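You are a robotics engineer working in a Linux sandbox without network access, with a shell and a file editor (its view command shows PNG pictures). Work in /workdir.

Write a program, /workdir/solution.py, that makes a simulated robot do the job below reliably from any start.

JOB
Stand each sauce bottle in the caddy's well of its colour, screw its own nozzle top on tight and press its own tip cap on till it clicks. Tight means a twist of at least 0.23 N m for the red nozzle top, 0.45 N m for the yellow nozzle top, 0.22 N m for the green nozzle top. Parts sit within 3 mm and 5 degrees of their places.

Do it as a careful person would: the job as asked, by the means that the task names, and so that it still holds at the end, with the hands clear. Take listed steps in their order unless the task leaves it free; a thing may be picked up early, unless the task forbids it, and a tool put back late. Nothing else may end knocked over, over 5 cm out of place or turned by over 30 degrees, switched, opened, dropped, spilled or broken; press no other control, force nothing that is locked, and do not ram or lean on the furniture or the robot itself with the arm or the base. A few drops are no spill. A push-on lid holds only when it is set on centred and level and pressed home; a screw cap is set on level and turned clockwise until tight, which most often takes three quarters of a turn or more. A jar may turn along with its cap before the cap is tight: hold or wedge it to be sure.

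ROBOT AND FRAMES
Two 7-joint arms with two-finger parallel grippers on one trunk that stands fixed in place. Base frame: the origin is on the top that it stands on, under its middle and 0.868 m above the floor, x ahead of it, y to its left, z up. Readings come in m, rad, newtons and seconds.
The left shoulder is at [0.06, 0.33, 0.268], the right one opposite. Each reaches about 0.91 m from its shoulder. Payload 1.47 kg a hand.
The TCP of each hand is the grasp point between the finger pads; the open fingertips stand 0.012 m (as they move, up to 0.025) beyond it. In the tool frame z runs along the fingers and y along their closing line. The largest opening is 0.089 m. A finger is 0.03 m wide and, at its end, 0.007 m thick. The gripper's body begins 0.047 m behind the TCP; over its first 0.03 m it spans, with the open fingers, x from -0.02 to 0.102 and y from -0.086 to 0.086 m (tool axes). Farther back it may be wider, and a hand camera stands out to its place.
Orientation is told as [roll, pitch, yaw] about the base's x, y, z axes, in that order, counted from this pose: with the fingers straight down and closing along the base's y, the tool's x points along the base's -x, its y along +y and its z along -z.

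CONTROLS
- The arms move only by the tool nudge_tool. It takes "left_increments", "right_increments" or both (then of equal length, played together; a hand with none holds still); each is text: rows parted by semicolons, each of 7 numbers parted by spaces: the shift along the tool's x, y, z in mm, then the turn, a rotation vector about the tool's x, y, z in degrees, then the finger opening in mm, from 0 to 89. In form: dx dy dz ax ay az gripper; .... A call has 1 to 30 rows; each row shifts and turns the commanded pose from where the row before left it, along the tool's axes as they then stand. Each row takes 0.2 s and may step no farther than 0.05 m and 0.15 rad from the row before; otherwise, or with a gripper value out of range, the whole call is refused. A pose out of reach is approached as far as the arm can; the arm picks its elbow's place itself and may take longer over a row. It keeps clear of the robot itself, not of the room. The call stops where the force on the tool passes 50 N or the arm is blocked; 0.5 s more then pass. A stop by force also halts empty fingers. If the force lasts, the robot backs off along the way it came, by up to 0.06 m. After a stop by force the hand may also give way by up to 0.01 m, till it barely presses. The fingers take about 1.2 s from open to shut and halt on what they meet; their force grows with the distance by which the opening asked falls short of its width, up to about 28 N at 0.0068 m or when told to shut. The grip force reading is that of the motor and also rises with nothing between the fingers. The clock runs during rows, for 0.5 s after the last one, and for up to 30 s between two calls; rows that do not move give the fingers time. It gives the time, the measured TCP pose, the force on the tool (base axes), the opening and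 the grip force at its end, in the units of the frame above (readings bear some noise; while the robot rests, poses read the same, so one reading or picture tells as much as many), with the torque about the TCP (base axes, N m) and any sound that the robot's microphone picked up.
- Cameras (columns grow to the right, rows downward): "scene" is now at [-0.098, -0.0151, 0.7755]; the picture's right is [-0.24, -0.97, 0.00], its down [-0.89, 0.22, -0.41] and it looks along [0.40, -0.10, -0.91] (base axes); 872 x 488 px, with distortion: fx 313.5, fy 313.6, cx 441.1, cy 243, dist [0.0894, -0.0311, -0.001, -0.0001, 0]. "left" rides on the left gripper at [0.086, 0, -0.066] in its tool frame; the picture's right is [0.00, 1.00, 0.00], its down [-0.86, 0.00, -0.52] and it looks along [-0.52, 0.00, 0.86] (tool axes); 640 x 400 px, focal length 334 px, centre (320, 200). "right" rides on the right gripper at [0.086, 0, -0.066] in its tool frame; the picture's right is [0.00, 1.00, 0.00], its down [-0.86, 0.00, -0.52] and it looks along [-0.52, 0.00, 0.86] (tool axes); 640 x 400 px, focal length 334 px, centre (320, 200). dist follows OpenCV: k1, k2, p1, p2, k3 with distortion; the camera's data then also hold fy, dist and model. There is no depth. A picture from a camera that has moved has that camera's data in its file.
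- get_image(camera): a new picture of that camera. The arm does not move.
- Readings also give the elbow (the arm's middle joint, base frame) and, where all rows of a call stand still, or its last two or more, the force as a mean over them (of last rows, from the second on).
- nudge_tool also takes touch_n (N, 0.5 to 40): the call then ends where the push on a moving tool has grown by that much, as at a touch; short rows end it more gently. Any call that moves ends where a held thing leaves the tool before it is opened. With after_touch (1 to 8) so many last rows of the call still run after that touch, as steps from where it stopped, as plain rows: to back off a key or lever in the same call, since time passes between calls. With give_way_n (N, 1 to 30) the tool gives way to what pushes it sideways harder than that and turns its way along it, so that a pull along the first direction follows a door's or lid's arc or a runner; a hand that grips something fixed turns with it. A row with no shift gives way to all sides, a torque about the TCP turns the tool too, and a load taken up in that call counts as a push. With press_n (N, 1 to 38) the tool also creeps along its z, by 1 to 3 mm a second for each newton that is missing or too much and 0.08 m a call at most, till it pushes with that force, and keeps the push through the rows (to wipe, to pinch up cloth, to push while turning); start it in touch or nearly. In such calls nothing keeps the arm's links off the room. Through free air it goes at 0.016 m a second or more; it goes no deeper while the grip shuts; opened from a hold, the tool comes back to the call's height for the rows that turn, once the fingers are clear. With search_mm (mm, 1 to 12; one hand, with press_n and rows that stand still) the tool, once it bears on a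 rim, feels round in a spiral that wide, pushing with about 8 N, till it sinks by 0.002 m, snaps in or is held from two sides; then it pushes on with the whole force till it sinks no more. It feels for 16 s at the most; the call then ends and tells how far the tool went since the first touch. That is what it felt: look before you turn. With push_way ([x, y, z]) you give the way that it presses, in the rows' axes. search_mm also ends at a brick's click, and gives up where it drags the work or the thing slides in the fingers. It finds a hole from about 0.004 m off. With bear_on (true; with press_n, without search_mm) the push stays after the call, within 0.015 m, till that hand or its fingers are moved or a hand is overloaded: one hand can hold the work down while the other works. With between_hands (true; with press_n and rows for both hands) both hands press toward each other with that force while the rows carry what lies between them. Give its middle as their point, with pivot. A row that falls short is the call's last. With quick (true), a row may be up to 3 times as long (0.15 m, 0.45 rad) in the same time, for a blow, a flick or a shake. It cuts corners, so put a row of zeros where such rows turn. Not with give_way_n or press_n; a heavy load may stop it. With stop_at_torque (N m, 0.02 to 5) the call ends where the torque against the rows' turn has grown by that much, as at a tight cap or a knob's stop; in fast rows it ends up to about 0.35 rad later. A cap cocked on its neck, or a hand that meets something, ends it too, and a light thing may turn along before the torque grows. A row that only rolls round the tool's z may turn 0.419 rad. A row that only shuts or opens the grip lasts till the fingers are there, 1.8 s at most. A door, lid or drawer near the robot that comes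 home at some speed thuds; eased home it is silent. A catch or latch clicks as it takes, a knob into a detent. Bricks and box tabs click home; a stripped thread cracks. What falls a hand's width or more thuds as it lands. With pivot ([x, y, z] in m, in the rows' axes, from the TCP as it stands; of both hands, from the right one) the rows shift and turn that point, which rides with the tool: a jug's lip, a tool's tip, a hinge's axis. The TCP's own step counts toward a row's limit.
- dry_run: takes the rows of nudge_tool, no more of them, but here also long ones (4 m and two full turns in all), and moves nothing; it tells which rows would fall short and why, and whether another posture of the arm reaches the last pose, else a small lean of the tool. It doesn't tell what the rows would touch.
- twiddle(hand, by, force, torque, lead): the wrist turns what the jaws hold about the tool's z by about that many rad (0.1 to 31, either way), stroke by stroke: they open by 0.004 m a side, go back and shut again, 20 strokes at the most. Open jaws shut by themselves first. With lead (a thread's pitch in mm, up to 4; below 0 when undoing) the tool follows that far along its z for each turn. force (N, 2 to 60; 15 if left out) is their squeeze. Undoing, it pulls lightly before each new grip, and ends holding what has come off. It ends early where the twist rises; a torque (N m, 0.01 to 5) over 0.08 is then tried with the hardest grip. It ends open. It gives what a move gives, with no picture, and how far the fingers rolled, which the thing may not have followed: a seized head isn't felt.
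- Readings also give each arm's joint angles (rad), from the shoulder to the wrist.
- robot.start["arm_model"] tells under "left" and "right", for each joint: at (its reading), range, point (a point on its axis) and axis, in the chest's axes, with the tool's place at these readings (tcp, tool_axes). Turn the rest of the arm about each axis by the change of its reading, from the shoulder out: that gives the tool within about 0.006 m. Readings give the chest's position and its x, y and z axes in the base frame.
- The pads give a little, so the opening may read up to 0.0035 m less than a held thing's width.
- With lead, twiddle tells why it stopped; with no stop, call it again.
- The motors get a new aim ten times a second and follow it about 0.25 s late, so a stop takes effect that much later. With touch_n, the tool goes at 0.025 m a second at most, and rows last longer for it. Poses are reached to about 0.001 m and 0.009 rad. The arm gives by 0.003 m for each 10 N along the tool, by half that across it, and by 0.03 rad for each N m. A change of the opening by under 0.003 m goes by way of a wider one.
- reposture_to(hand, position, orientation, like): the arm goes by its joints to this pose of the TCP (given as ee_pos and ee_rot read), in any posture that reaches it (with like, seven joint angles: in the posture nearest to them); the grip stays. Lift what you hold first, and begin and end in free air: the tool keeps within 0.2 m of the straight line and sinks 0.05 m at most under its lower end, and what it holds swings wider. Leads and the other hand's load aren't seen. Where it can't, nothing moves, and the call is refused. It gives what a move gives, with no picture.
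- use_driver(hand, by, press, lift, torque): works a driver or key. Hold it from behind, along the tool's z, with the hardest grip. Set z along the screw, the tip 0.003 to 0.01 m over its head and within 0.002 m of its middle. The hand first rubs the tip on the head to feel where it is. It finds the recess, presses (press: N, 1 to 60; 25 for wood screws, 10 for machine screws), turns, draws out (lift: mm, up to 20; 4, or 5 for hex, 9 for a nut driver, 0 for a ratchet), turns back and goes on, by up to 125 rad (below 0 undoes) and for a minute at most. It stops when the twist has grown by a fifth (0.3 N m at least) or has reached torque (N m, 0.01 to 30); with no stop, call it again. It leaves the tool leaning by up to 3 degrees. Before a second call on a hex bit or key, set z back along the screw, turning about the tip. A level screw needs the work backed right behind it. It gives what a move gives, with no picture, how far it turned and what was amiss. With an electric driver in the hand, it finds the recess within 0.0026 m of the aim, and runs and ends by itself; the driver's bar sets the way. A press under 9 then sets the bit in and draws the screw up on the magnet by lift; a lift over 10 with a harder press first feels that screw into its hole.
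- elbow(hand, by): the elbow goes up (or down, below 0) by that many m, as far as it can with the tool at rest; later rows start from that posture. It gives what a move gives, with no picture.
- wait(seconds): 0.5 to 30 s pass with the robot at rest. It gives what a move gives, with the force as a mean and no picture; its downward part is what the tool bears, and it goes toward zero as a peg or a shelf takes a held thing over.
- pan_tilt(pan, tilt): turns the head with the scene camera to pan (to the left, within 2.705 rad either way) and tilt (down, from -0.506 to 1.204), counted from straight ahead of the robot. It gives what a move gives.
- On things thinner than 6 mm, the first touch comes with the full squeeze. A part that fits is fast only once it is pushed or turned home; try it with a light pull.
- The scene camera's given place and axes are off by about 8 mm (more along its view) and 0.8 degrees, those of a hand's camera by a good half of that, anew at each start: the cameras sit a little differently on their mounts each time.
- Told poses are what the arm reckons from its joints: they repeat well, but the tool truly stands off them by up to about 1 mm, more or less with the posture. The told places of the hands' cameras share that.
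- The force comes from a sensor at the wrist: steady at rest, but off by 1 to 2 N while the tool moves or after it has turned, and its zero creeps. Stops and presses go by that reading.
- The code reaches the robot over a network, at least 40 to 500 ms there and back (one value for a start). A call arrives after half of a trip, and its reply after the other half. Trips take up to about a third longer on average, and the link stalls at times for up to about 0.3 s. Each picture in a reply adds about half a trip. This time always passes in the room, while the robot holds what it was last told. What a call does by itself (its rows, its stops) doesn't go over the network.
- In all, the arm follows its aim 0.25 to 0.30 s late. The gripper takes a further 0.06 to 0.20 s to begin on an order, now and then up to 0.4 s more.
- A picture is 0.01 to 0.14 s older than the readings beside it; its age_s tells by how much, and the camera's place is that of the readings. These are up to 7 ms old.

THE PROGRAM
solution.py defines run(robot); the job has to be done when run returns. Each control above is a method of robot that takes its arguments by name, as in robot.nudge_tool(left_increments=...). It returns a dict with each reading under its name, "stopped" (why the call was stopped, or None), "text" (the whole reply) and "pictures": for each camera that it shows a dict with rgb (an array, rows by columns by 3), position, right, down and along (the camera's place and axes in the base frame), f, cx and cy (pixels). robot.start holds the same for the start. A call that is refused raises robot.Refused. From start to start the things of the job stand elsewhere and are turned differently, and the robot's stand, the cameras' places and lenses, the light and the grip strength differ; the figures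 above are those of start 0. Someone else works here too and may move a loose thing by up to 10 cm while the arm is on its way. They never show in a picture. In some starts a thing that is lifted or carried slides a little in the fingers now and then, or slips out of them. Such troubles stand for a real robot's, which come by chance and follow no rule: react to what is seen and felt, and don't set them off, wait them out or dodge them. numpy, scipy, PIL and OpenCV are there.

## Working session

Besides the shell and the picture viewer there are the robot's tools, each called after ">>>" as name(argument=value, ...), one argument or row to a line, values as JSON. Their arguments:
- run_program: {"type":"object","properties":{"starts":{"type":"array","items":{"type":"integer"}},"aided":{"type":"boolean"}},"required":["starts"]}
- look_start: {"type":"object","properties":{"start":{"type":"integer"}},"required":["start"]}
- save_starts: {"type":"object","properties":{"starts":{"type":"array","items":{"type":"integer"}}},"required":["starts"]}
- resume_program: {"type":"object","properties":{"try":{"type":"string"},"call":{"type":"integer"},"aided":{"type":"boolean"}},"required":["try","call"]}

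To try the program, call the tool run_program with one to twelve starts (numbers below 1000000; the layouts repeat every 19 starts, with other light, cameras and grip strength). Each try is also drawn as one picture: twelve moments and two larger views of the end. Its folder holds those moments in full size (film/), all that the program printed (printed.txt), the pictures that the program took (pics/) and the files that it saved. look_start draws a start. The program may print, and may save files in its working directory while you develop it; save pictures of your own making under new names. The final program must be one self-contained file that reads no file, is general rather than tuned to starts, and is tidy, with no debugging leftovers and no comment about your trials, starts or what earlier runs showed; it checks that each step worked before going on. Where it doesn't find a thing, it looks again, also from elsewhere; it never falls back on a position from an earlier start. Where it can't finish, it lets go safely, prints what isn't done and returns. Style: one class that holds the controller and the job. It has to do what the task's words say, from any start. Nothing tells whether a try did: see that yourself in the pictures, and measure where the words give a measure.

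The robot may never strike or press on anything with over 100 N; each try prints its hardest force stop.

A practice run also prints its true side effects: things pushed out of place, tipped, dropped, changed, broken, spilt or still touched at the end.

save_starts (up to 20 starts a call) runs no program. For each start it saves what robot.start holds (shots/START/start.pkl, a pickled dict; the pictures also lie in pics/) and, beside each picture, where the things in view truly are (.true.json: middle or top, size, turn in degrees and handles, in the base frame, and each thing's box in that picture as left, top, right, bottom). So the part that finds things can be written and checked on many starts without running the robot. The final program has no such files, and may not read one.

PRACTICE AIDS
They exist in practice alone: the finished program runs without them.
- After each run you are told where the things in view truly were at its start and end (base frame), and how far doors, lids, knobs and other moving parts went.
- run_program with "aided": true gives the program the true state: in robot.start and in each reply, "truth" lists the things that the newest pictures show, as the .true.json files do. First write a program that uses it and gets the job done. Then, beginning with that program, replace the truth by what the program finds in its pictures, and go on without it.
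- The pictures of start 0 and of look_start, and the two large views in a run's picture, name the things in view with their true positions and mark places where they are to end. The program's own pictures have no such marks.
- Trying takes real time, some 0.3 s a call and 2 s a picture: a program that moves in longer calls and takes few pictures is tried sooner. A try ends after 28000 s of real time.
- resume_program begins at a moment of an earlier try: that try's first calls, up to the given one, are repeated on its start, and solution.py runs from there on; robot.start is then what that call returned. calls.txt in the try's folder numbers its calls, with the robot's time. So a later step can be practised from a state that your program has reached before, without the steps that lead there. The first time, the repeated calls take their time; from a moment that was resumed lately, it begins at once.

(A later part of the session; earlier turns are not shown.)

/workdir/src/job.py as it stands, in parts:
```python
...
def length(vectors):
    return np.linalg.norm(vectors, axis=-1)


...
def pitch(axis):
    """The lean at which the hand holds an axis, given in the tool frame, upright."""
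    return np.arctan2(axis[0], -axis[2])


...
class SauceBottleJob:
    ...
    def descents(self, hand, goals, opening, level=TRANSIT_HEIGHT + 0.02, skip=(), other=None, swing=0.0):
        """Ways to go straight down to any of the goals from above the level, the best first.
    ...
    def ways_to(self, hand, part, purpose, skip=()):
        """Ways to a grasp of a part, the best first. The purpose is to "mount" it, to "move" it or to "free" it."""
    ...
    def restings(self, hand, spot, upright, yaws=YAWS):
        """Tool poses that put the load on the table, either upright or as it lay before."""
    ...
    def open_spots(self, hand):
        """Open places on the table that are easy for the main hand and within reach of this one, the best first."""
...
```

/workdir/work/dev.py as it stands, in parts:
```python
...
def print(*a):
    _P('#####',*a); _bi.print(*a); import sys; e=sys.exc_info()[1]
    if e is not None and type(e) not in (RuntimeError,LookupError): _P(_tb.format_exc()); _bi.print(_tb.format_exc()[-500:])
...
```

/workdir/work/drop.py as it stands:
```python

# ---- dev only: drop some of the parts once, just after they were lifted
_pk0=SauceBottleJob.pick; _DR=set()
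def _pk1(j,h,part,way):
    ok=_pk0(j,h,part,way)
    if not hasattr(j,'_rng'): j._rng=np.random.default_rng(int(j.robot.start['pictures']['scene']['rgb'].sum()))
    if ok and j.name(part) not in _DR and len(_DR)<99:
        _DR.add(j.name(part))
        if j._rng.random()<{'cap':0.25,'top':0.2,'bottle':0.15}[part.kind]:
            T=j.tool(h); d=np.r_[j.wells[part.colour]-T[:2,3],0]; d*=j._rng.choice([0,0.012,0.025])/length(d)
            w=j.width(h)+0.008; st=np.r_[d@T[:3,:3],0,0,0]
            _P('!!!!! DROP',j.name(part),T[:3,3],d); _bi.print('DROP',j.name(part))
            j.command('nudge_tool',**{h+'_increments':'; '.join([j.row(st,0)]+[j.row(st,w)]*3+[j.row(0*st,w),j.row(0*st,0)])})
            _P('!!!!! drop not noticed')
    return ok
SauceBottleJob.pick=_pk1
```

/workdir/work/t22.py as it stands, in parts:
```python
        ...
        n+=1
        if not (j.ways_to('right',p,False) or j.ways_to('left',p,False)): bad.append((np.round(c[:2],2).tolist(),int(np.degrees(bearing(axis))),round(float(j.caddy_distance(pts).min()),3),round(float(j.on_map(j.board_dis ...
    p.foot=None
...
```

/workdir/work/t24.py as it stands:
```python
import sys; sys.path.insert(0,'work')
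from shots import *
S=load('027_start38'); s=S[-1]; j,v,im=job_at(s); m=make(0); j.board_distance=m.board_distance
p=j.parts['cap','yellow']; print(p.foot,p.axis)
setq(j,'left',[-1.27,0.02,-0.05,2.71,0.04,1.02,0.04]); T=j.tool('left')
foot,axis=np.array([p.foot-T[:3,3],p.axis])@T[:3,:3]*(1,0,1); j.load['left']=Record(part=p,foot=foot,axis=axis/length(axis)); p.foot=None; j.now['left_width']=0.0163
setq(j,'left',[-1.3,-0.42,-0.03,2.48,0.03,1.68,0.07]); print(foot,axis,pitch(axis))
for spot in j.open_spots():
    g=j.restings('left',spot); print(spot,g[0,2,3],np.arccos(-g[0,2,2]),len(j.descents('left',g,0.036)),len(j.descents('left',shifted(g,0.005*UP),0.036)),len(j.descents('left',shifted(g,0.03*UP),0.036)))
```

```bash
cd /workdir && sed -n 1060,1340p src/job.py
```

```text
                if not self.search(lambda: part.foot is not None):
                    break
            self.look_at(part.lost_at if part.foot is None else part.foot)
            if attempt % 3 == 2 and part.foot is not None and not part.sure:
                self.lose(part, part.foot)
        if not part.sure:
            raise LookupError(f"the {self.name(part)} was not found")

    def survey(self):
        """Finds the caddy, calibrates the main hand's camera on its rings, and finds the parts."""
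        for camera, picture in self.robot.start["pictures"].items():
            self.notice(self.digest(camera, picture))
        if not self.search(lambda: len(self.wells) == len(COLOURS)):
            raise RuntimeError("the caddy was not found")
        middle = np.mean(list(self.wells.values()), 0)
        self.main, self.helper = sorted(HANDS, key=lambda hand: length(self.arms[hand].shoulder[:2] - middle))
        outward = bearing(middle - self.arms[self.main].shoulder[:2])
        views = []
        for turn, height in ((-2.1, 0.3), (-0.7, 0.23), (0.7, 0.23), (2.1, 0.3)):
            yaw = outward + np.pi + turn
            position = np.r_[middle + 0.04 * facing(yaw)[:2, 0], height]
            views.append(self.view_from(self.main, pose(position, facing(yaw + 0.2 * FAN))))
            self.notice(views[-1])
        self.calibrate(views)
        for view in views:
            self.notice(view)
        self.search(lambda: all(part.foot is not None for part in self.parts.values()))
        for part in self.parts.values():
            if part.foot is not None and part.error > 0.01:
                self.look_at(part.foot)

    # ---------------------------------------------------------------- picking and placing

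    @staticmethod
    def name(part):
        return f"{part.colour} {NAMES[part.kind]}"

    def room_for(self, part):
        """The opening with which the fingers go round a part."""
        return 2 * self.shapes[part.kind].radius + 0.02

    def grasps(self, part, rough=False):
        """Tool poses that pinch a part across its axis, with the fingertips clear of the table.
        Rough grasps, good enough to get it out of a corner, may also be askew or off its middle."""
        upright, shape = abs(part.axis[2]) > 0.9, self.shapes[part.kind]
        yaws = YAWS if upright else bearing(part.axis) + np.array([0, np.pi])
        pinches, offsets, leans = (PINCH if part.axis[2] > 0.9 else FALLEN_PINCH)[part.kind], 0, LEANS
        if rough and part.kind == "bottle" and not upright:
            yaws, pinches = np.add.outer(yaws, (-0.25, 0, 0.25)), np.linspace(0.02, 0.13, 5)
        elif rough:
            yaws, offsets, leans = bearing(part.axis) + YAWS, (-0.01, 0, 0.01), LEANS[:2] + LEANS[4::2]
        yaws, leans, pinches, offsets = (grid.ravel() for grid in np.meshgrid(yaws, leans, pinches, offsets))
        rotations, tip = facing(yaws, leans), fingertip(2 * shape.radius)
        across = np.cross(rotations[:, :, 1], UP)
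        for arm in self.arms.values():  # close by an arm's base, a small part is taken with the pads' inner edge
            outward = (part.foot - arm.shoulder) * (1, 1, 0)
            if part.kind != "bottle" and length(outward) < 0.15 and not rough:
                offsets = 0.007 * np.sign(across @ outward)
        positions = part.foot + pinches[:, None] * part.axis + offsets[:, None] * across - rotations[:, :, 2] * (tip - 0.014)
        lowest = positions[:, 2] + rotations[:, 2, 2] * tip - 0.015 * np.abs(rotations[:, 2, 0])
        return pose(positions + np.maximum(self.ground(part.foot) + 0.003 - lowest, 0)[:, None] * UP, rotations)

    @staticmethod
    def standable(kind, lean):
        low, high, tilt = STANDING[kind]
        return low - tilt <= lean <= high + tilt

    @staticmethod
    def mountable(kind, lean):
        """Whether a part that is upright at this lean of the hand can be put in its place from that grasp."""
        return STANDING[kind][0] <= lean <= STANDING[kind][1] if kind == "bottle" else abs(lean) < 0.1

    def ways_to(self, hand, part, purpose, skip=()):
        """Ways to a grasp of a part, the best first. The purpose is to "mount" it, to "move" it or to "free" it."""
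        def lean(goal):
            return pitch(part.axis @ goal[:3, :3])

        goals = [goal for goal in self.grasps(part, rough=purpose == "free")
                 if purpose != "mount" or self.mountable(part.kind, lean(goal))]
        for opening in (self.room_for(part), self.room_for(part) - 0.01):
            fitting = [goal for goal in goals if opening == self.room_for(part) or abs(part.axis @ goal[:3, 1]) < 0.01]
            ways = self.descents(hand, np.array(fitting), opening, skip=[part, *skip]) if fitting else []
            if ways:
                break
        return sorted(ways, key=lambda way: way.cost + 1.5 * abs(lean(way.goal)) + 2 * abs(part.axis @ way.goal[:3, 1])
                      + 5 * (purpose != "free" and not self.standable(part.kind, lean(way.goal))))

    def placings(self, hand, foot, yaws=YAWS):
        """Tool poses that stand the load upright with its foot at a place."""
        load = self.load[hand]
        rotations = facing(yaws, pitch(load.axis))
        return pose(foot - rotations @ load.foot, rotations)

    def restings(self, hand, spot, upright, yaws=YAWS):
        """Tool poses that put the load on the table, either upright or as it lay before."""
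        load = self.load[hand]
        kind = load.part.kind
        lean = np.clip(pitch(load.axis), *STANDING[kind][:2]) if upright else load.lean
        points = self.circles(Record(kind=kind, foot=load.foot, axis=load.axis)).reshape(-1, 3)
        gripper, upward = self.hand_balls(self.width(hand)), facing(0, lean)[2]
        lowest = min((points @ upward).min(), (gripper[:, :3] @ upward - gripper[:, 3]).min() - 0.001)
        rotations = facing(yaws, lean)
        return pose((spot - rotations @ points.mean(0)) * (1, 1, 0) - lowest * UP, rotations)

    def seize(self, hand, part, goal, firmly=True):
        """Goes down round a part, shuts the fingers and lifts it. Tells whether it was there as expected."""
        opening = self.opening[hand]
        try:
            self.approach(hand, goal)
            self.grip(hand, 0)
        except RuntimeError as trouble:
            print(f"Trouble: {trouble}.")
        width, tool = self.width(hand), self.tool(hand)
        if self.opening[hand] or width < 0.005 or (firmly and not self.grips(hand, part)):
            self.grip(hand, opening)
            self.lose(part, part.foot)
            return False
        foot, axis = np.array([part.foot - tool[:3, 3], part.axis]) @ tool[:3, :3] * (1, not firmly, 1)
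        self.load[hand] = Record(part=part, foot=foot, axis=axis, width=width, firm=firmly, lean=pitch(tool[2, :3]))
        part.stage, part.foot = "held", None
        self.rise(hand)
        return True

    def grips(self, hand, part):
        """Whether the shut fingers stand as far apart as a part is wide."""
        return abs(self.width(hand) - 2 * self.shapes[part.kind].radius + 0.001) < 0.004

    def pick(self, hand, part, way, firmly):
        """Takes a loose part, if it is still where the way down leads. Tells whether it did."""
        planned, axis = part.foot, part.axis
        gripper = self.hand_balls(way.opening)
        self.grip(hand, way.opening)
        above = self.hovering(way.goal, gripper, self.circles(part)[..., 2].max() + 0.012)
        for stop in (None, above) if way.hover[2, 3] - above[2, 3] > 0.04 else (above,):
            if stop is not None:
                self.glide(hand, shifted(stop, part.foot - planned))
            view = self.snap(hand)
            if not any(part is seen for seen in self.notice(view)) and self.should_show(view, part):
                self.lose(part, part.foot)
            if part.foot is None or length(part.foot - planned) > 0.012 or part.axis @ axis < 0.99:
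                return False
            goal = shifted(way.goal, part.foot - planned)
            line = np.linspace(self.tool(hand), goal, 6)
            postures = self.solve(hand, line, np.linspace(self.joints(hand), way.low_q, 6), 8)[0]
            if self.clearance(hand, postures, gripper, skip=[part]).min() < -0.002:
                return False
        if length(shifted(above, part.foot - planned)[:2, 3] - self.tool(hand)[:2, 3]) > 0.002:
            self.glide(hand, shifted(above, part.foot - planned))
        return self.seize(hand, part, goal, firmly)

    def take(self, part, hands, purpose, limit=np.inf):
        """Picks a loose part up with the first of the hands that has a way to it; returns that hand or None.
        When that fails more than once, the best ways are passed over."""
        for attempt in range(6):
            self.find(part)
            for hand in hands:
                self.park(HANDS[hand == "left"])
                self.rise(hand)
                ways = [way for way in self.ways_to(hand, part, purpose) if way.effort < limit]
                try:
                    way = self.hover(hand, ways[max(attempt - 1, 0) * len(ways) // 10:])
                    break
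                except self.failures:
                    continue
            else:
                return None
            if self.pick(hand, part, way, firmly=purpose != "free"):
                return hand
        raise RuntimeError(f"the {self.name(part)} could not be picked up")

    def grope(self, part):
        """Feels for a lost part in its own place, into which it may have fallen. Tells whether it took it from there."""
        hand, stack = self.main, self.stack(part.colour)
        part.foot, part.axis = np.r_[stack[-1].foot[:2] if stack else self.wells[part.colour], PERCH[part.kind]], UP
        try:
            way = self.hover(hand, self.ways_to(hand, part, "mount", stack))
            self.grip(hand, way.opening)
            return self.seize(hand, part, way.goal)
        finally:
            if part.stage == "loose":
                part.foot = None

    def release(self, hand, stage):
        """Lets go of the load where it is and lifts the hand off it."""
        load, tool = self.load[hand], self.tool(hand)
        part, foot, axis = load.part, moved(tool, load.foot[None])[0], tool[:3, :3] @ load.axis
        self.load[hand] = None
        if stage != "loose":
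            part.stage, part.foot, part.axis, part.error = stage, foot, UP, 0.001
        elif axis[2] > 0.995 and foot[2] < 0.004:
            part.stage, part.foot, part.axis, part.error, part.view = stage, foot * (1, 1, 0), UP, 0.003, None
        else:
            self.lose(part, foot)
            part.axis = axis
        self.grip(hand, self.room_for(part))
        self.rise(hand, 0.21)

    def open_spots(self, hand):
        """Open places on the table that are easy for the main hand and within reach of this one, the best first."""
        shoulder, wells = self.arms[self.main].shoulder, np.array(list(self.wells.values()))
        spots = np.dstack(np.meshgrid(np.arange(shoulder[0], wells[:, 0].max() + 0.03, 0.015),
                                      shoulder[1] + np.arange(-0.4, 0.55, 0.015), 0)).reshape(-1, 3)
        spots = spots[length(spots[:, :2] - self.arms[hand].shoulder[:2]) < 0.6]
        room = [self.caddy_distance(spots) - 0.04, self.on_map(self.board_distance, spots) + 0.03,
                length(spots) - 0.1, length(spots[:, :2] - shoulder[:2]) - 0.18,
                length(spots[:, :2] - self.arms[self.helper].shoulder[:2]) - 0.18]
        for part in self.parts.values():
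            if part.foot is not None:
                margin = {"bottle": 0.07, "top": 0.02, "cap": 0.01}[part.kind]
                room.append(cdist(spots[:, :2], self.circles(part).mean(1)[:, :2]).min(1) - margin)
        merit = np.minimum(np.min(room, 0), 0.08) - 0.03 * length(spots - self.tool(self.main)[:3, 3])
        if self.load[hand].part.kind == "bottle":
            merit -= 0.05 * (self.arms[self.helper].side * (spots[:, 1] - wells[:, 1].mean()) > 0)
        best = []
        for spot in spots[np.argsort(-merit)]:
            if len(best) < 10 and all(length(spot - other) > 0.06 for other in best):
                best.append(spot)
        return best

    def set_down(self, hand):
        """Puts the load on an open spot of the table, upright if the grasp allows that."""
        load = self.load[hand]
        part, shape = load.part, self.shapes[load.part.kind]

        def taken(spot):
            return self.distance_to_things(spot) < shape.radius + 0.01

        self.rise(hand)
        for upright in (True, False) if load.firm and self.standable(part.kind, pitch(load.axis)) else (False,):
            for spot in self.open_spots(hand):
                ways = [] if taken(spot) else self.descents(hand, self.restings(hand, spot, upright), self.room_for(part))
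                if not ways:
                    continue
                self.hover(hand, ways)
                view = self.snap(hand)
                if load.firm:
                    self.gauge(hand, view)
                self.notice(view)
                if taken(spot):
                    continue
                goal = self.restings(hand, spot, upright, heading(self.tool(hand)))
                if (self.glide(hand, shifted(goal, 0.012 * UP), step=0.01, touch=5)
                        or self.glide(hand, shifted(goal, -shape.height / 2 * UP), step=0.003, touch=3)):
                    return self.release(hand, "loose")
        raise RuntimeError(f"there is no place to set the {self.name(part)} down")

    def unload(self):
        for hand in HANDS:
            if self.load[hand]:
                self.set_down(hand)

    def move_aside(self, part, purpose="move"):
        """Takes a loose part to an open spot with either hand. Tells whether one could get at it."""
        hand = self.take(part, (self.main, self.helper), purpose)
        if hand:
            self.set_down(hand)
        return bool(hand)

    def make_room(self, part, reachable):
        """Moves a loose neighbour aside that keeps a hand from a part, and tells whether it did.
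        `reachable` says whether there would be a way if some parts were gone."""
        near = [other for other in self.parts.values() if other is not part and other.stage == "loose"
                and other.foot is not None and length(other.foot - part.foot) < 0.35]
        if not near or not reachable(near):
            return False
        near.sort(key=lambda other: length(other.foot - part.foot))
        for other in near[::-1]:
            fewer = [neighbour for neighbour in near if neighbour is not other]
            if fewer and reachable(fewer):
                near = fewer
        return any(self.move_aside(other) for other in near)

    def relay(self, part):
        """Puts a loose part where the main hand can take it from above; if it is hemmed in, a neighbour instead."""
        self.unload()
        if not (self.move_aside(part)
                or self.make_room(part, lambda skip: any(self.ways_to(hand, part, "move", skip) for hand in HANDS))
                or self.move_aside(part, "free")
                or self.make_room(part, lambda skip: any(self.ways_to(hand, part, "free", skip) for hand in HANDS))):
            raise RuntimeError(f"neither hand can get at the {self.name(part)}")
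```

```bash
cd /workdir && sed -n 1340,1630p src/job.py
```

```text
    def awkward(self, order):
        """The first top or cap that will not be easy to take from above when its turn comes."""
        feet = [(part, part.foot) for part in self.parts.values()]
        try:
            for part in (self.parts[kind, colour] for colour in order for kind in OUTLINES):
                if part.kind != "bottle" and part.stage == "loose" and part.foot is not None:
                    if not any(way.effort < EASY - 0.3 for way in self.ways_to(self.main, part, "mount")):
                        return part
                part.foot = np.r_[self.wells[part.colour], SEAT[part.kind]]
            return None
        finally:
            for part, foot in feet:
                part.foot = foot

    # ---------------------------------------------------------------- the steps of the job

    def fetch(self, part):
        """Gets a part into the main hand, in a grasp from which it can be mounted."""
        load = self.load[self.main]
        if load and load.part is part and load.firm and self.mountable(part.kind, pitch(load.axis)):
            return
        self.unload()
        try:
            self.find(part)
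        except LookupError:
            if self.grope(part):
                return
            raise
        for attempt in range(5):
            if self.take(part, [self.main], "mount", np.inf if attempt or part.kind == "bottle" else EASY):
                return
            self.relay(part)
        raise RuntimeError(f"the {self.name(part)} is hard to get at")

    def two_views(self, hand, place):
        """Two views of the place under the load: one from aside with the hand pointing down, one from where it is."""
        q, here, views = self.joints(hand), self.tool(hand), []
        position = np.r_[place[:2], here[2, 3]]
        if self.load[hand].part.kind == "bottle":  # it hides what lies ahead of the fingers
            rotations = facing(heading(here) + 0.8 * np.tile(FAN, 2))
            goals = pose(position + np.repeat([[-0.11], [0.11]], len(FAN), 0) * rotations[:, :, 1], rotations)
        else:
            goals = pose(position, facing(heading(here) + np.array([-1.6, -1.3, 1.3, 1.6])))
        try:
            views.append(self.view_from(hand, goals))
        except self.failures:
            if not self.load[hand]:
                raise
        self.travel(hand, q)
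        return views + [self.snap(hand)]

    def line_up(self, part, height, swing=0.0):
        """Brings the held part over its place, measures both, and returns the tool pose
        that puts its foot there at the given height."""
        hand, colour = self.main, part.colour

        def seat():
            stack = self.stack(colour)
            return np.r_[stack[-1].foot[:2] if stack else self.wells[colour], height]

        for _ in range(4):
            self.rise(hand)
            level = 0.2 if part.kind == "bottle" else 0.22
            way = self.hover(hand, self.descents(hand, self.placings(hand, seat()), self.room_for(part), level,
                                                 self.stack(colour), swing=swing))
            views = self.two_views(hand, seat())
            self.gauge(hand, views[-1])
            if not self.mountable(part.kind, pitch(self.load[hand].axis)):
                raise RuntimeError(f"the {self.name(part)} has turned in the fingers")
            self.measure(colour, views)
            goal = self.placings(hand, seat(), heading(way.goal))
            if length(goal[:2, 3] - way.goal[:2, 3]) < 0.01 and goal[:3, 2] @ way.goal[:3, 2] > 0.99:
                return goal
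        raise RuntimeError(f"the {self.name(part)} could not be lined up")

    def feel(self, hand):
        """Presses the load lightly on what it has touched. Returns the level direction from its axis
        to that spot, or None if the load has slid past it."""
        def wrench():
            self.command("wait", seconds=0.5)
            return np.array([self.now[hand + "_force"], self.now[hand + "_ft_torque"]])

        unloaded = wrench()
        self.shift(hand, -0.003 * UP)
        force, torque = wrench() - unloaded
        if force[2] < 1.5:
            return None
        torque -= np.cross(self.tool(hand)[:3, :3] @ self.load[hand].foot, force)
        self.shift(hand, 0.004 * UP)
        return np.cross(UP, torque) / max(length(torque[:2]), 1e-6)

    def insert(self, goal, depth):
        """Lowers the load through the last `depth` to a touch. If it lands on a rim instead, it is tried again
        a little to the side: away from the rim of a well, toward that of a neck or spout. Tells whether it went in."""
        hand = self.main
        aside = -0.002 if self.load[hand].part.kind == "bottle" else 0.0013
        self.approach(hand, shifted(goal, (depth + 0.012) * UP), step=0.01)
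        for _ in range(6):
            self.shift(hand, (goal[2, 3] - 0.004 - self.tool(hand)[2, 3]) * UP, step=0.002, touch=3)
            landed = self.tool(hand)[:3, 3] - goal[:3, 3]
            if landed[2] < 0.5 * depth:
                return True
            side = self.feel(hand)
            if side is not None:
                self.settle(hand, shifted(goal, landed + aside * side + 0.005 * UP))
        return False

    def stand_bottle(self, bottle):
        self.fetch(bottle)
        if not self.insert(self.line_up(bottle, SEAT["bottle"]), CADDY_HEIGHT - SEAT["bottle"]):
            raise RuntimeError(f"the {self.name(bottle)} did not go into its well")
        self.release(self.main, "home")
        bottle.foot[2] = SEAT["bottle"]

    def set_top(self, top):
        """Sets a top on its bottle's neck and starts the thread."""
        hand = self.main
        self.fetch(top)
        if not self.insert(self.line_up(top, PERCH["top"], swing=1.2), 0.007):
            raise RuntimeError(f"the {self.name(top)} did not go onto the neck")
        self.nudge(hand, [(0, 0, 0, 0, 0, 0.12)] * 10, press_n=7, stop_at_torque=0.15)
        self.shift(hand, 0.003 * UP)
        self.release(hand, "set")

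    def ways_to_turn(self, colour, swing, helper_posture=None):
        """The main hand's ways down to a top that sits on its bottle, with room to turn it."""
        bottle, top = self.stack(colour)
        goals = pose(np.r_[bottle.foot[:2], top.foot[2] + 0.025], facing(YAWS))
        return self.descents(self.main, goals, TURN_OPENING, 0.23, [bottle, top], helper_posture, swing + 0.2)

    def ways_to_hold(self, colour, skip=()):
        """Yields the helping hand's ways to the side of a bottle that leave the main hand room above it,
        the best first. The `room` of each is how far the main hand can turn there."""
        bottle, top = self.stack(colour)
        rotations = facing(*(grid.ravel() for grid in np.meshgrid(np.linspace(-np.pi, np.pi, 36, False), (1.48, 1.42))))
        goals = pose(np.r_[bottle.foot[:2], 0.104] - 0.008 * rotations[:, :, 2], rotations)
        holds = []
        for hold in self.descents(self.helper, goals, HOLD_OPENING, 0.2, [bottle, top, *skip]):
            if len(holds) < 8 and all(np.abs(hold.low_q - other.low_q).max() > 0.25 for other in holds):
                holds.append(hold)
        holds = [Record(**vars(hold), room=room) for hold in holds for room in (1.5, 1.05)]
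        for hold in sorted(holds, key=lambda hold: hold.cost - 1.5 * hold.room):
            if self.ways_to_turn(colour, hold.room, hold.low_q):
                yield hold

    def hold_bottle(self, colour):
        """Holds a bottle from the side with the helping hand. Returns how far the main hand can turn above it."""
        helper, bottle = self.helper, self.stack(colour)[0]

        def reachable(skip=()):
            return any(self.ways_to_hold(colour, skip))

        for _ in range(3):
            self.rise(self.main, 0.38)
            if reachable() or not self.make_room(bottle, reachable):
                break
        self.grip(helper, HOLD_OPENING)
        hold = self.hover(helper, self.ways_to_hold(colour))
        self.glide(helper, shifted(hold.goal, 0.012 * UP))
        self.approach(helper, hold.goal)
        self.grip(helper, 0)
        if not self.grips(helper, bottle):
            raise RuntimeError(f"the {self.name(bottle)} was not gripped")
        return hold.room

    def twist(self, hand):
        return self.now[hand + "_ft_torque"][2]

    def tighten(self, top):
        """Screws a top down stroke by stroke, and then tight in small steps, while its bottle is held."""
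        hand, colour = self.main, top.colour
        wanted = 1.4 * TIGHT[colour] + 0.05
        swing = self.hold_bottle(colour)
        way = self.hover(hand, self.ways_to_turn(colour, swing) or self.ways_to_turn(colour, swing - 0.2))
        swing = way.swing - 0.2
        self.grip(hand, TURN_OPENING)
        self.measure(colour, [self.snap(hand)])
        off_centre = np.r_[self.wells[colour] - self.stack(colour)[0].foot[:2], 0]
        if length(off_centre) > 0.0012:
            self.settle(self.helper, shifted(self.tool(self.helper), off_centre))
            self.measure(colour, [self.snap(hand)])
        start = pose(top.foot + 0.025 * UP, way.goal[:3, :3])
        self.glide(hand, shifted(start, 0.022 * UP))
        self.approach(hand, start)
        unloaded, snug = self.twist(hand), False
        self.grip(hand, 0)
        for _ in range(int(22 / swing)):
            if not self.grips(hand, top):
                raise RuntimeError(f"the {self.name(top)} was not gripped")

            def turned():
                return wrapped(bearing(start[:2, 0]) - bearing(self.tool(hand)[:2, 0]))

            if not snug:
                step = np.array([0, 0, THREAD_PITCH / (2 * np.pi), 0, 0, 1]) * 0.15
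                snug = bool(self.nudge(hand, [step] * round(swing / 0.15), stop_at_torque=0.15))
            for _ in range(40 * snug):
                if self.twist(hand) - unloaded >= wanted or turned() > swing + 0.15:
                    break
                self.nudge(hand, [(0, 0, 0, 0, 0, 0.035)])
            if self.twist(hand) - unloaded >= wanted:
                print(f"The {self.name(top)} took a twist of {self.twist(hand) - unloaded:.2f} N m.")
                return
            self.nudge(hand, [TURN_OPENING] + [(0, 0, 0, 0, 0, -turned() / 5)] * 5 + [0])
        raise RuntimeError(f"the {self.name(top)} does not get tight")

    def screw_top(self, top):
        if top.stage != "set":
            self.set_top(top)
        try:
            self.tighten(top)
            top.stage, top.foot[2] = "home", SEAT["top"]
        finally:
            self.grip(self.main, TURN_OPENING)
            self.rise(self.main, 0.38)
            self.grip(self.helper, HOLD_OPENING)
            self.rise(self.helper, 0.2)
            self.park(self.helper)

    def press_cap(self, cap):
        hand = self.main
        self.fetch(cap)
        goal = self.line_up(cap, SEAT["cap"])
        self.clicked = False
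        if not self.insert(goal, 0.016):
            raise RuntimeError(f"the {self.name(cap)} did not go onto the spout")
        touched, unloaded, pushed = self.tool(hand)[:3, 3], self.now[hand + "_force"][2], 0
        while not self.clicked and pushed < 0.016 and self.now[hand + "_force"][2] - unloaded < 21:
            self.shift(hand, (touched - self.tool(hand)[:3, 3]) * (0.6, 0.6, 0) - 0.0015 * UP)
            pushed += 0.0015
        self.shift(hand, 0.8 * pushed * UP)
        if not self.clicked:
            raise RuntimeError(f"the {self.name(cap)} did not click")
        self.release(hand, "home")
        cap.foot[2] = SEAT["cap"]

    def clear_hands(self):
        """Puts down what is carried, opens the hands and takes them out of the way."""
        self.unload()
        for hand in (self.main, self.helper):
            if self.opening[hand] == 0:
                self.grip(hand, min(self.width(hand) + 0.02, FULL_OPENING))
            self.park(hand)

    def persist(self, step, *arguments, tries=6):
        """Tries a step until it works, every other time with cleared hands; tells whether it did.
        A search that has failed all over the table is not repeated."""
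        for attempt in range(tries):
            try:
                if attempt and attempt % 2 == 0:
                    self.clear_hands()
                step(*arguments)
                return True
            except Exception as trouble:
                print(f"Trouble: {trouble}.")
                if type(trouble) is LookupError or self.now["t"] > PATIENCE:
                    break
        return False

    def mount(self, part):
        if part.stage != "home":
            {"bottle": self.stand_bottle, "top": self.screw_top, "cap": self.press_cap}[part.kind](part)

    def assemble(self, colour):
        for kind in OUTLINES:
            if not self.persist(self.mount, self.parts[kind, colour]):
                self.persist(self.clear_hands, tries=2)
                return

    def run(self):
        if self.persist(self.survey, tries=3):
            helper = self.arms[self.helper].shoulder[:2]
            order = sorted(COLOURS, key=lambda colour: -length(self.wells[colour] - helper))
            for _ in range(6):
                part = self.awkward(order)
                if part is None or not self.persist(self.relay, part, tries=2):
                    break
            for colour in 2 * order:
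                self.assemble(colour)
        self.persist(self.clear_hands, tries=2)
        undone = [self.name(part) for part in self.parts.values() if part.stage != "home"]
        print("Not done: " + ", ".join(undone) + "." if undone else "All done.")


def run(robot):
    SauceBottleJob(robot).run()
```

```bash
cd /workdir && sed -i 's/def _pk1(j,h,part,way):/def _pk1(j,h,part,way,firmly):/; s/ok=_pk0(j,h,part,way)/ok=_pk0(j,h,part,way,firmly)/' work/drop.py && cat work/mock.py && cat work/shots.py && cat work/xbuild.sh && ls work/x*.py
```

```text
import sys,pickle,time,numpy as np
sys.path.insert(0,'src')
import job as J
from job import *
if not hasattr(SauceBottleJob,'model_shape'):
    SauceBottleJob.model_shape=lambda s,k: Record(radius=max(r for r,h in OUTLINES[k])/1000,height=OUTLINES[k][-1][1]/1000)
LAY=pickle.load(open('work/lay.pkl','rb'))
def setq(j,h,q):
    j.now[h+'_joint angles']=list(q); T=j.tool_at(h,np.array(q))[0]
    j.now[h+'_ee_pos']=T[:3,3]; j.now[h+'_ee_rot']=Rotation.from_matrix(T[:3,:3]@DOWNWARD).as_euler('xyz')
def make(s):
    st=pickle.load(open(f'shots/{s}/start.pkl','rb')); j=SauceBottleJob(Record(start=st,Refused=KeyError)); T=LAY[s]
    for (k,c),p in j.parts.items():
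        t=T.get(f'{c} {NAMES[k]}')
        if t: p.foot=np.r_[t['centre'][:2],0.]; p.error=0.001
    b=np.array(T['large wooden board']['centre'][:2]); cd=np.array(T['bottle caddy']['centre'][:2]) if 'bottle caddy' in T else b-[0.319,0.067]
    j.wells={c:cd+[0,d] for c,d in zip(COLOURS,(0.088,0,-0.088))}
    g=np.indices(MAP_SIZE).transpose(1,2,0)*MAP_CELL+MAP_CORNER
    j.board=(np.abs(g-b)<[0.2245,0.287]).all(-1); j.board_distance=distance_transform_edt(~j.board)*MAP_CELL
    return j
import sys,glob,json,pickle
sys.path.insert(0,'work')
from mock import *
np.set_printoptions(precision=2,suppress=True,linewidth=220)
_J={}
def load(run):
    d=glob.glob(f'runs/{run}*')[0]; S=pickle.load(open(d+'/shots.pkl','rb'))
    files=[f for f in sorted(glob.glob(d+'/pics/*.png'),key=lambda f:int(f.split('/')[-1].split('_')[0])) if not f.split('/')[-1].startswith('000_')]
    byn={int(f.split('/')[-1].split('_')[0]):f for f in files}
    for i,s in enumerate(S):
        s['file']=files[i] if len(files)==len(S) else None; s['run']=d
    return S
def job_at(s):
    if 'j' not in _J: _J['j']=SauceBottleJob(Record(Refused=KeyError,start=pickle.load(open('shots/0/start.pkl','rb'))))
    j=_J['j']; j.now=dict(s['now']); j.mounts=dict(s['mounts']); j.wells=dict(s['wells'])
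    for k,v in s['parts'].items():
        for a,b in v.items(): setattr(j.parts[k],a,b.copy() if isinstance(b,np.ndarray) else b)
    for h,l in s['load'].items(): j.load[h]=l and Record(part=j.parts[l[0],l[1]],foot=l[2].copy(),axis=l[3].copy())
    p=dict(s['pic']); p['rgb']=cv2.imread(s['file'])[:,:,::-1].copy()
    return j,j.digest(s['camera'],p),p['rgb']
def draw(j,v,im,parts,col=(0,255,255),sc=1):
    for p in parts:
        m=j.silhouette(v,[p]); 
        for c in cv2.findContours(m,cv2.RETR_LIST,cv2.CHAIN_APPROX_NONE)[0]: cv2.polylines(im,[np.int32((c+0.5)*sc)],True,col,1)
def held(j,h):
    l=j.load[h]; T=j.tool(h); return Record(kind=l.part.kind,colour=l.part.colour,foot=moved(T,l.foot[None])[0],axis=T[:3,:3]@l.axis)
def sheet(ims,cols,out='work/m.png'):
    ims=list(ims)
    while len(ims)%cols: ims.append(ims[0]*0)
    cv2.imwrite(out,np.vstack([np.hstack(ims[i:i+cols]) for i in range(0,len(ims),cols)])[:,:,::-1])
if __name__=='__main__':
    S=load(sys.argv[1]); sc=float(sys.argv[2]); cols=int(sys.argv[3]); ns=list(map(int,sys.argv[4:])); ims=[]
    for s in S:
        if not ns: print(s['n'],s['camera'],s['file'],s['stack'][-4:]); continue
        if s['n'] in ns:
            j,v,im=job_at(s); im=cv2.resize(im,None,fx=sc,fy=sc,interpolation=cv2.INTER_AREA if sc<1 else cv2.INTER_CUBIC)
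            draw(j,v,im,[p for p in j.parts.values() if p.foot is not None]+[held(j,h) for h in HANDS if j.load[h]],sc=sc)
            im=cv2.resize(im,(int(640*sc),int(400*sc))); cv2.putText(im,str(s['n']),(3,16),0,0.6,(255,0,255),2); ims.append(im)
    if ns: sheet(ims,cols)
#!/bin/bash
# xbuild.sh EXPERIMENT.py : job + dev harness + embedded arm model + experiment(j, robot)
cd /workdir && cat src/job.py work/dev.py > solution.py && python3 - >> solution.py <<'PY'
import pickle,numpy as np,json
st=pickle.load(open('shots/0/start.pkl','rb'))
print('_ARM='+json.dumps(st['arm_model'],default=lambda a:np.asarray(a).tolist()).replace('false','False'))
print('''
def run(robot):
    r=_Rob(robot); r.start=dict(robot.start); r.start.setdefault('arm_model',_ARM); _TR.update(_truth(robot.start)); j=r.job=SauceBottleJob(r)
    try: experiment(j,r)
    except Exception: _P(_tb.format_exc()); _bi.print(_tb.format_exc()[-600:])
    finally: _pk.dump(_SH,open('shots.pkl','wb'))
''')
PY
cat $1 >> solution.py && python3 -m py_compile solution.py && echo built
work/x1.py
work/x2.py
```

```bash
cd /workdir && sed -n 780,806p src/job.py; ls runs | tail -30
```

```text
            else:
                if self.caddy_distance(guess.foot + middle) > 0:
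                    guesses.append(guess)
        return sorted(guesses, key=lambda guess: -self.overlap(view, guess, blob))[:4]

    def overlap(self, view, part, blob):
        drawn = self.silhouette(view, [part]) > 0
        return (drawn & blob).sum() / (drawn | blob).sum()

    def mistaken(self, view, guess):
        """Whether a guess lies on a larger part of its colour, of which only a bit may be in sight."""
        larger = [part for part in self.parts.values() if part.colour == guess.colour and part.foot is not None
                  and self.shapes[part.kind].radius > self.shapes[guess.kind].radius]
        drawn = self.silhouette(view, [guess]) > 0
        return (cv2.dilate(self.silhouette(view, larger), np.ones((5, 5)))[drawn] > 0).sum() > 0.8 * drawn.sum()

    def refine(self, view, guess):
        """Fits a part that rests on the table to a view, and scores the result."""
        turn = 0.15 * UP * (abs(guess.axis[2]) < 0.9)
        middle = guess.axis * self.shapes[guess.kind].height / 2
        guess = self.fit([guess], [view], np.vstack([0.005 * np.eye(6)[:2], np.r_[np.cross(middle, turn), turn]]))[0]
        guess.score = self.agreement(view, [guess]) * min(1, self.in_view(view, guess) / 0.7)
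        guess.score *= not self.mistaken(view, guess)
        return guess

    def hollow(self, view, cap):
        """Whether the upper end of a standing cap shows its hole."""
024_start20
024_start22
024_start24
024_start27
024_start29
024_start31
024_start34
025_start5
026_start0
026_start18
026_start20
026_start21
026_start22
026_start23
026_start24
026_start31
026_start6
026_start9
027_start21
027_start38
027_start39
027_start41
027_start42
027_start44
027_start45
027_start46
027_start48
027_start50
027_start53
027_start56
```

```bash
cd /workdir
sed -i 's/j.load\[h\]=l and Record(part=j.parts\[l\[0\],l\[1\]\],foot=l\[2\].copy(),axis=l\[3\].copy())/j.load[h]=l and Record(part=j.parts[l[0],l[1]],foot=l[2].copy(),axis=l[3].copy(),width=j.width(h),firm=True,lean=0.)/' work/shots.py
python - <<'E'
s=open('/workdir/work/t22.py').read()
s=s.replace("if not (j.ways_to('right',p,False) or j.ways_to('left',p,False)): bad.append((","if not (j.ways_to('right',p,'move') or j.ways_to('left',p,'move')):\n            t0=time.time(); fr=bool(j.ways_to('right',p,'free') or j.ways_to('left',p,'free')); bad.append(('FREE' if fr else 'NO',round(time.time()-t0,1),")
open('/workdir/work/t22.py','w').write(s)
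E
(timeout 560 python work/t22.py 2 > /tmp/a.txt 2>&1 & timeout 560 python work/t22.py 4 > /tmp/b.txt 2>&1; wait); cat /tmp/a.txt /tmp/b.txt
```

```text
cap 10 of 60 [('FREE', 4.4, [0.38, -0.56], 4, 0.103, 0.006), ('NO', 5.8, [0.16, -0.3], 161, 0.076, 0.21), ('FREE', 2.2, [0.24, -0.26], -165, 0.0, 0.136), ('FREE', 4.1, [0.34, -0.43], 79, 0.008, 0.028), ('FREE', 1.4, [0.1, -0.24], 166, 0.133, 0.268), ('FREE', 1.6, [0.18, -0.4], -120, 0.053, 0.188), ('NO', 5.4, [0.14, -0.3], -177, 0.095, 0.23), ('FREE', 1.3, [0.12, -0.43], -140, 0.113, 0.248), ('FREE', 3.7, [0.09, -0.0], 124, 0.236, 0.276), ('FREE', 1.1, [0.06, -0.41], 145, 0.178, 0.312)]
top 10 of 60 [('FREE', 3.7, [0.08, 0.0], -76, 0.231, 0.276), ('FREE', 1.4, [0.19, -0.38], -132, 0.031, 0.166), ('FREE', 3.8, [0.07, 0.22], -171, 0.421, 0.334), ('FREE', 1.6, [0.2, -0.28], -122, 0.012, 0.148), ('FREE', 3.9, [0.09, 0.22], -26, 0.419, 0.32), ('FREE', 2.1, [0.22, -0.33], -108, 0.002, 0.138), ('FREE', 2.3, [0.21, -0.44], 113, 0.005, 0.14), ('FREE', 3.6, [0.12, 0.24], -146, 0.434, 0.313), ('FREE', 1.5, [0.2, -0.3], 65, 0.023, 0.158), ('NO', 6.7, [0.15, -0.3], -123, 0.07, 0.206)]
bottle 5 of 60 [('NO', 5.3, [0.16, -0.36], 92, 0.057, 0.192), ('FREE', 3.2, [0.06, 0.09], 177, 0.281, 0.26), ('FREE', 1.9, [0.23, -0.49], 103, 0.008, 0.116), ('NO', 4.0, [0.17, -0.33], -101, 0.035, 0.17), ('FREE', 1.1, [0.09, -0.2], -46, 0.081, 0.216)]
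cap 10 of 60 [('NO', 7.0, [0.16, -0.3], 161, 0.076, 0.212), ('FREE', 2.8, [0.24, -0.26], -165, 0.0, 0.138), ('FREE', 1.9, [0.1, -0.24], 166, 0.133, 0.27), ('FREE', 2.2, [0.18, -0.4], -120, 0.097, 0.19), ('NO', 7.0, [0.14, -0.3], -177, 0.095, 0.232), ('FREE', 2.3, [0.27, -0.34], -141, 0.012, 0.1), ('FREE', 1.4, [0.12, -0.43], -140, 0.161, 0.252), ('FREE', 3.5, [0.09, -0.0], 124, 0.146, 0.278), ('FREE', 1.1, [0.06, -0.41], 145, 0.202, 0.314), ('FREE', 3.3, [0.24, -0.12], 98, 0.001, 0.138)]
top 8 of 60 [('FREE', 3.7, [0.08, 0.0], -76, 0.151, 0.278), ('FREE', 1.5, [0.2, -0.26], -102, 0.025, 0.162), ('FREE', 3.6, [0.07, 0.22], -171, 0.286, 0.284), ('FREE', 1.7, [0.2, -0.28], -122, 0.012, 0.15), ('FREE', 3.9, [0.09, 0.22], -26, 0.28, 0.266), ('FREE', 1.9, [0.22, -0.33], -108, 0.005, 0.14), ('FREE', 3.8, [0.12, 0.24], -146, 0.292, 0.239), ('FREE', 1.6, [0.2, -0.3], 65, 0.023, 0.16)]
bottle 4 of 60 [('FREE', 1.4, [0.16, -0.36], 92, 0.062, 0.195), ('FREE', 3.0, [0.06, 0.09], 177, 0.161, 0.258), ('NO', 4.0, [0.17, -0.33], -101, 0.035, 0.172), ('FREE', 1.0, [0.09, -0.2], -46, 0.081, 0.218)]
```

```bash
cd /workdir && cat work/drop.py | head -5 && cp src/job.py work/job_v6.py && python - <<'E'
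s=open('/workdir/work/t24.py').read()
s=s.replace("Record(part=p,foot=foot,axis=axis/length(axis))","Record(part=p,foot=foot,axis=axis/length(axis),width=0.0163,firm=True,lean=pitch(T[2,:3]))")
s=s.replace("j.open_spots()","j.open_spots('left')").replace("g=j.restings('left',spot);","g=j.restings('left',spot,True); g2=j.restings('left',spot,False); print('   aslay',len(j.descents('left',g2,0.036)));")
open('/workdir/work/t24.py','w').write(s)
E
python work/t24.py; cat work/x2.py | head -40
```

```text
# ---- dev only: drop some of the parts once, just after they were lifted
_pk0=SauceBottleJob.pick; _DR=set()
def _pk1(j,h,part,way,firmly):
    ok=_pk0(j,h,part,way,firmly)
[0.12 0.5  0.01] [0.17 0.99 0.  ]
[0.   0.   0.03] [ 0.82 -0.   -0.57] 0.9621637211052675
   aslay 10
[ 0.1 -0.1  0. ] 0.02556748258445264 0.9621637211052674 7 9 33
   aslay 10
[0.09 0.11 0.  ] 0.02556748258445264 0.9621637211052674 5 4 8
   aslay 0
[0.18 0.11 0.  ] 0.02556748258445264 0.9621637211052674 0 0 0
   aslay 0
[0.25 0.05 0.  ] 0.02556748258445264 0.9621637211052674 0 0 19
   aslay 0
[0.18 0.17 0.  ] 0.02556748258445264 0.9621637211052674 2 4 4
   aslay 5
[ 0.1  -0.04  0.  ] 0.02556748258445264 0.9621637211052674 3 0 13
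   aslay 17
[0.22 0.21 0.  ] 0.02556748258445264 0.9621637211052674 14 13 21
   aslay 33
[ 0.13 -0.16  0.  ] 0.02556748258445264 0.9621637211052674 5 4 39
   aslay 20
[ 0.06 -0.15  0.  ] 0.02556748258445264 0.9621637211052674 9 6 22
   aslay 0
[0.09 0.05 0.  ] 0.02556748258445264 0.9621637211052674 0 0 0
def experiment(j,r):
    import re
    j.park('left')
    q=j.solve('right',pose(np.array([0.36,-0.33,0.32]),facing(np.pi))[None],np.array([[0,-0.2,0,2.1,0,1.2,0.]]),40)[0][0]
    j.travel('right',q)
    here=j.tool('right'); out=[]
    for op in (0.03,0.062):
      for z in (0.025,0.06,0.11,0.17,0.24):
        for lean in (-0.9,-0.6,-0.3,0,0.3,0.6,0.9):
          for dy in np.radians([-170,-150,-120,-90,-60,-30,0,30,60,90,120,150,170]):
            if op>0.05 and z not in (0.025,0.11): continue
            R1=facing(np.pi+dy); R=facing(np.pi+dy,lean)
            steps=[np.r_[0,0,0,Rotation.from_matrix(here[:3,:3].T@R1).as_rotvec()],np.r_[0,0,0,Rotation.from_matrix(R1.T@R).as_rotvec()],np.r_[np.array([0,0,z-here[2,3]])@R,0,0,0],np.r_[np.array([-0.3,0,0])@R,0,0,0]]
            t=r.r.dry_run(right_increments='; '.join(j.row(s,op) for s in steps))['text']
            out.append((op,z,lean,dy,t))
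    _pk.dump((here,j.joints('right'),out),open('dry.pkl','wb'))
```

```bash
cd /workdir && cat src/job.py work/dev.py work/drop.py > solution.py && python -m py_compile solution.py && echo ok
```

```text
ok
```

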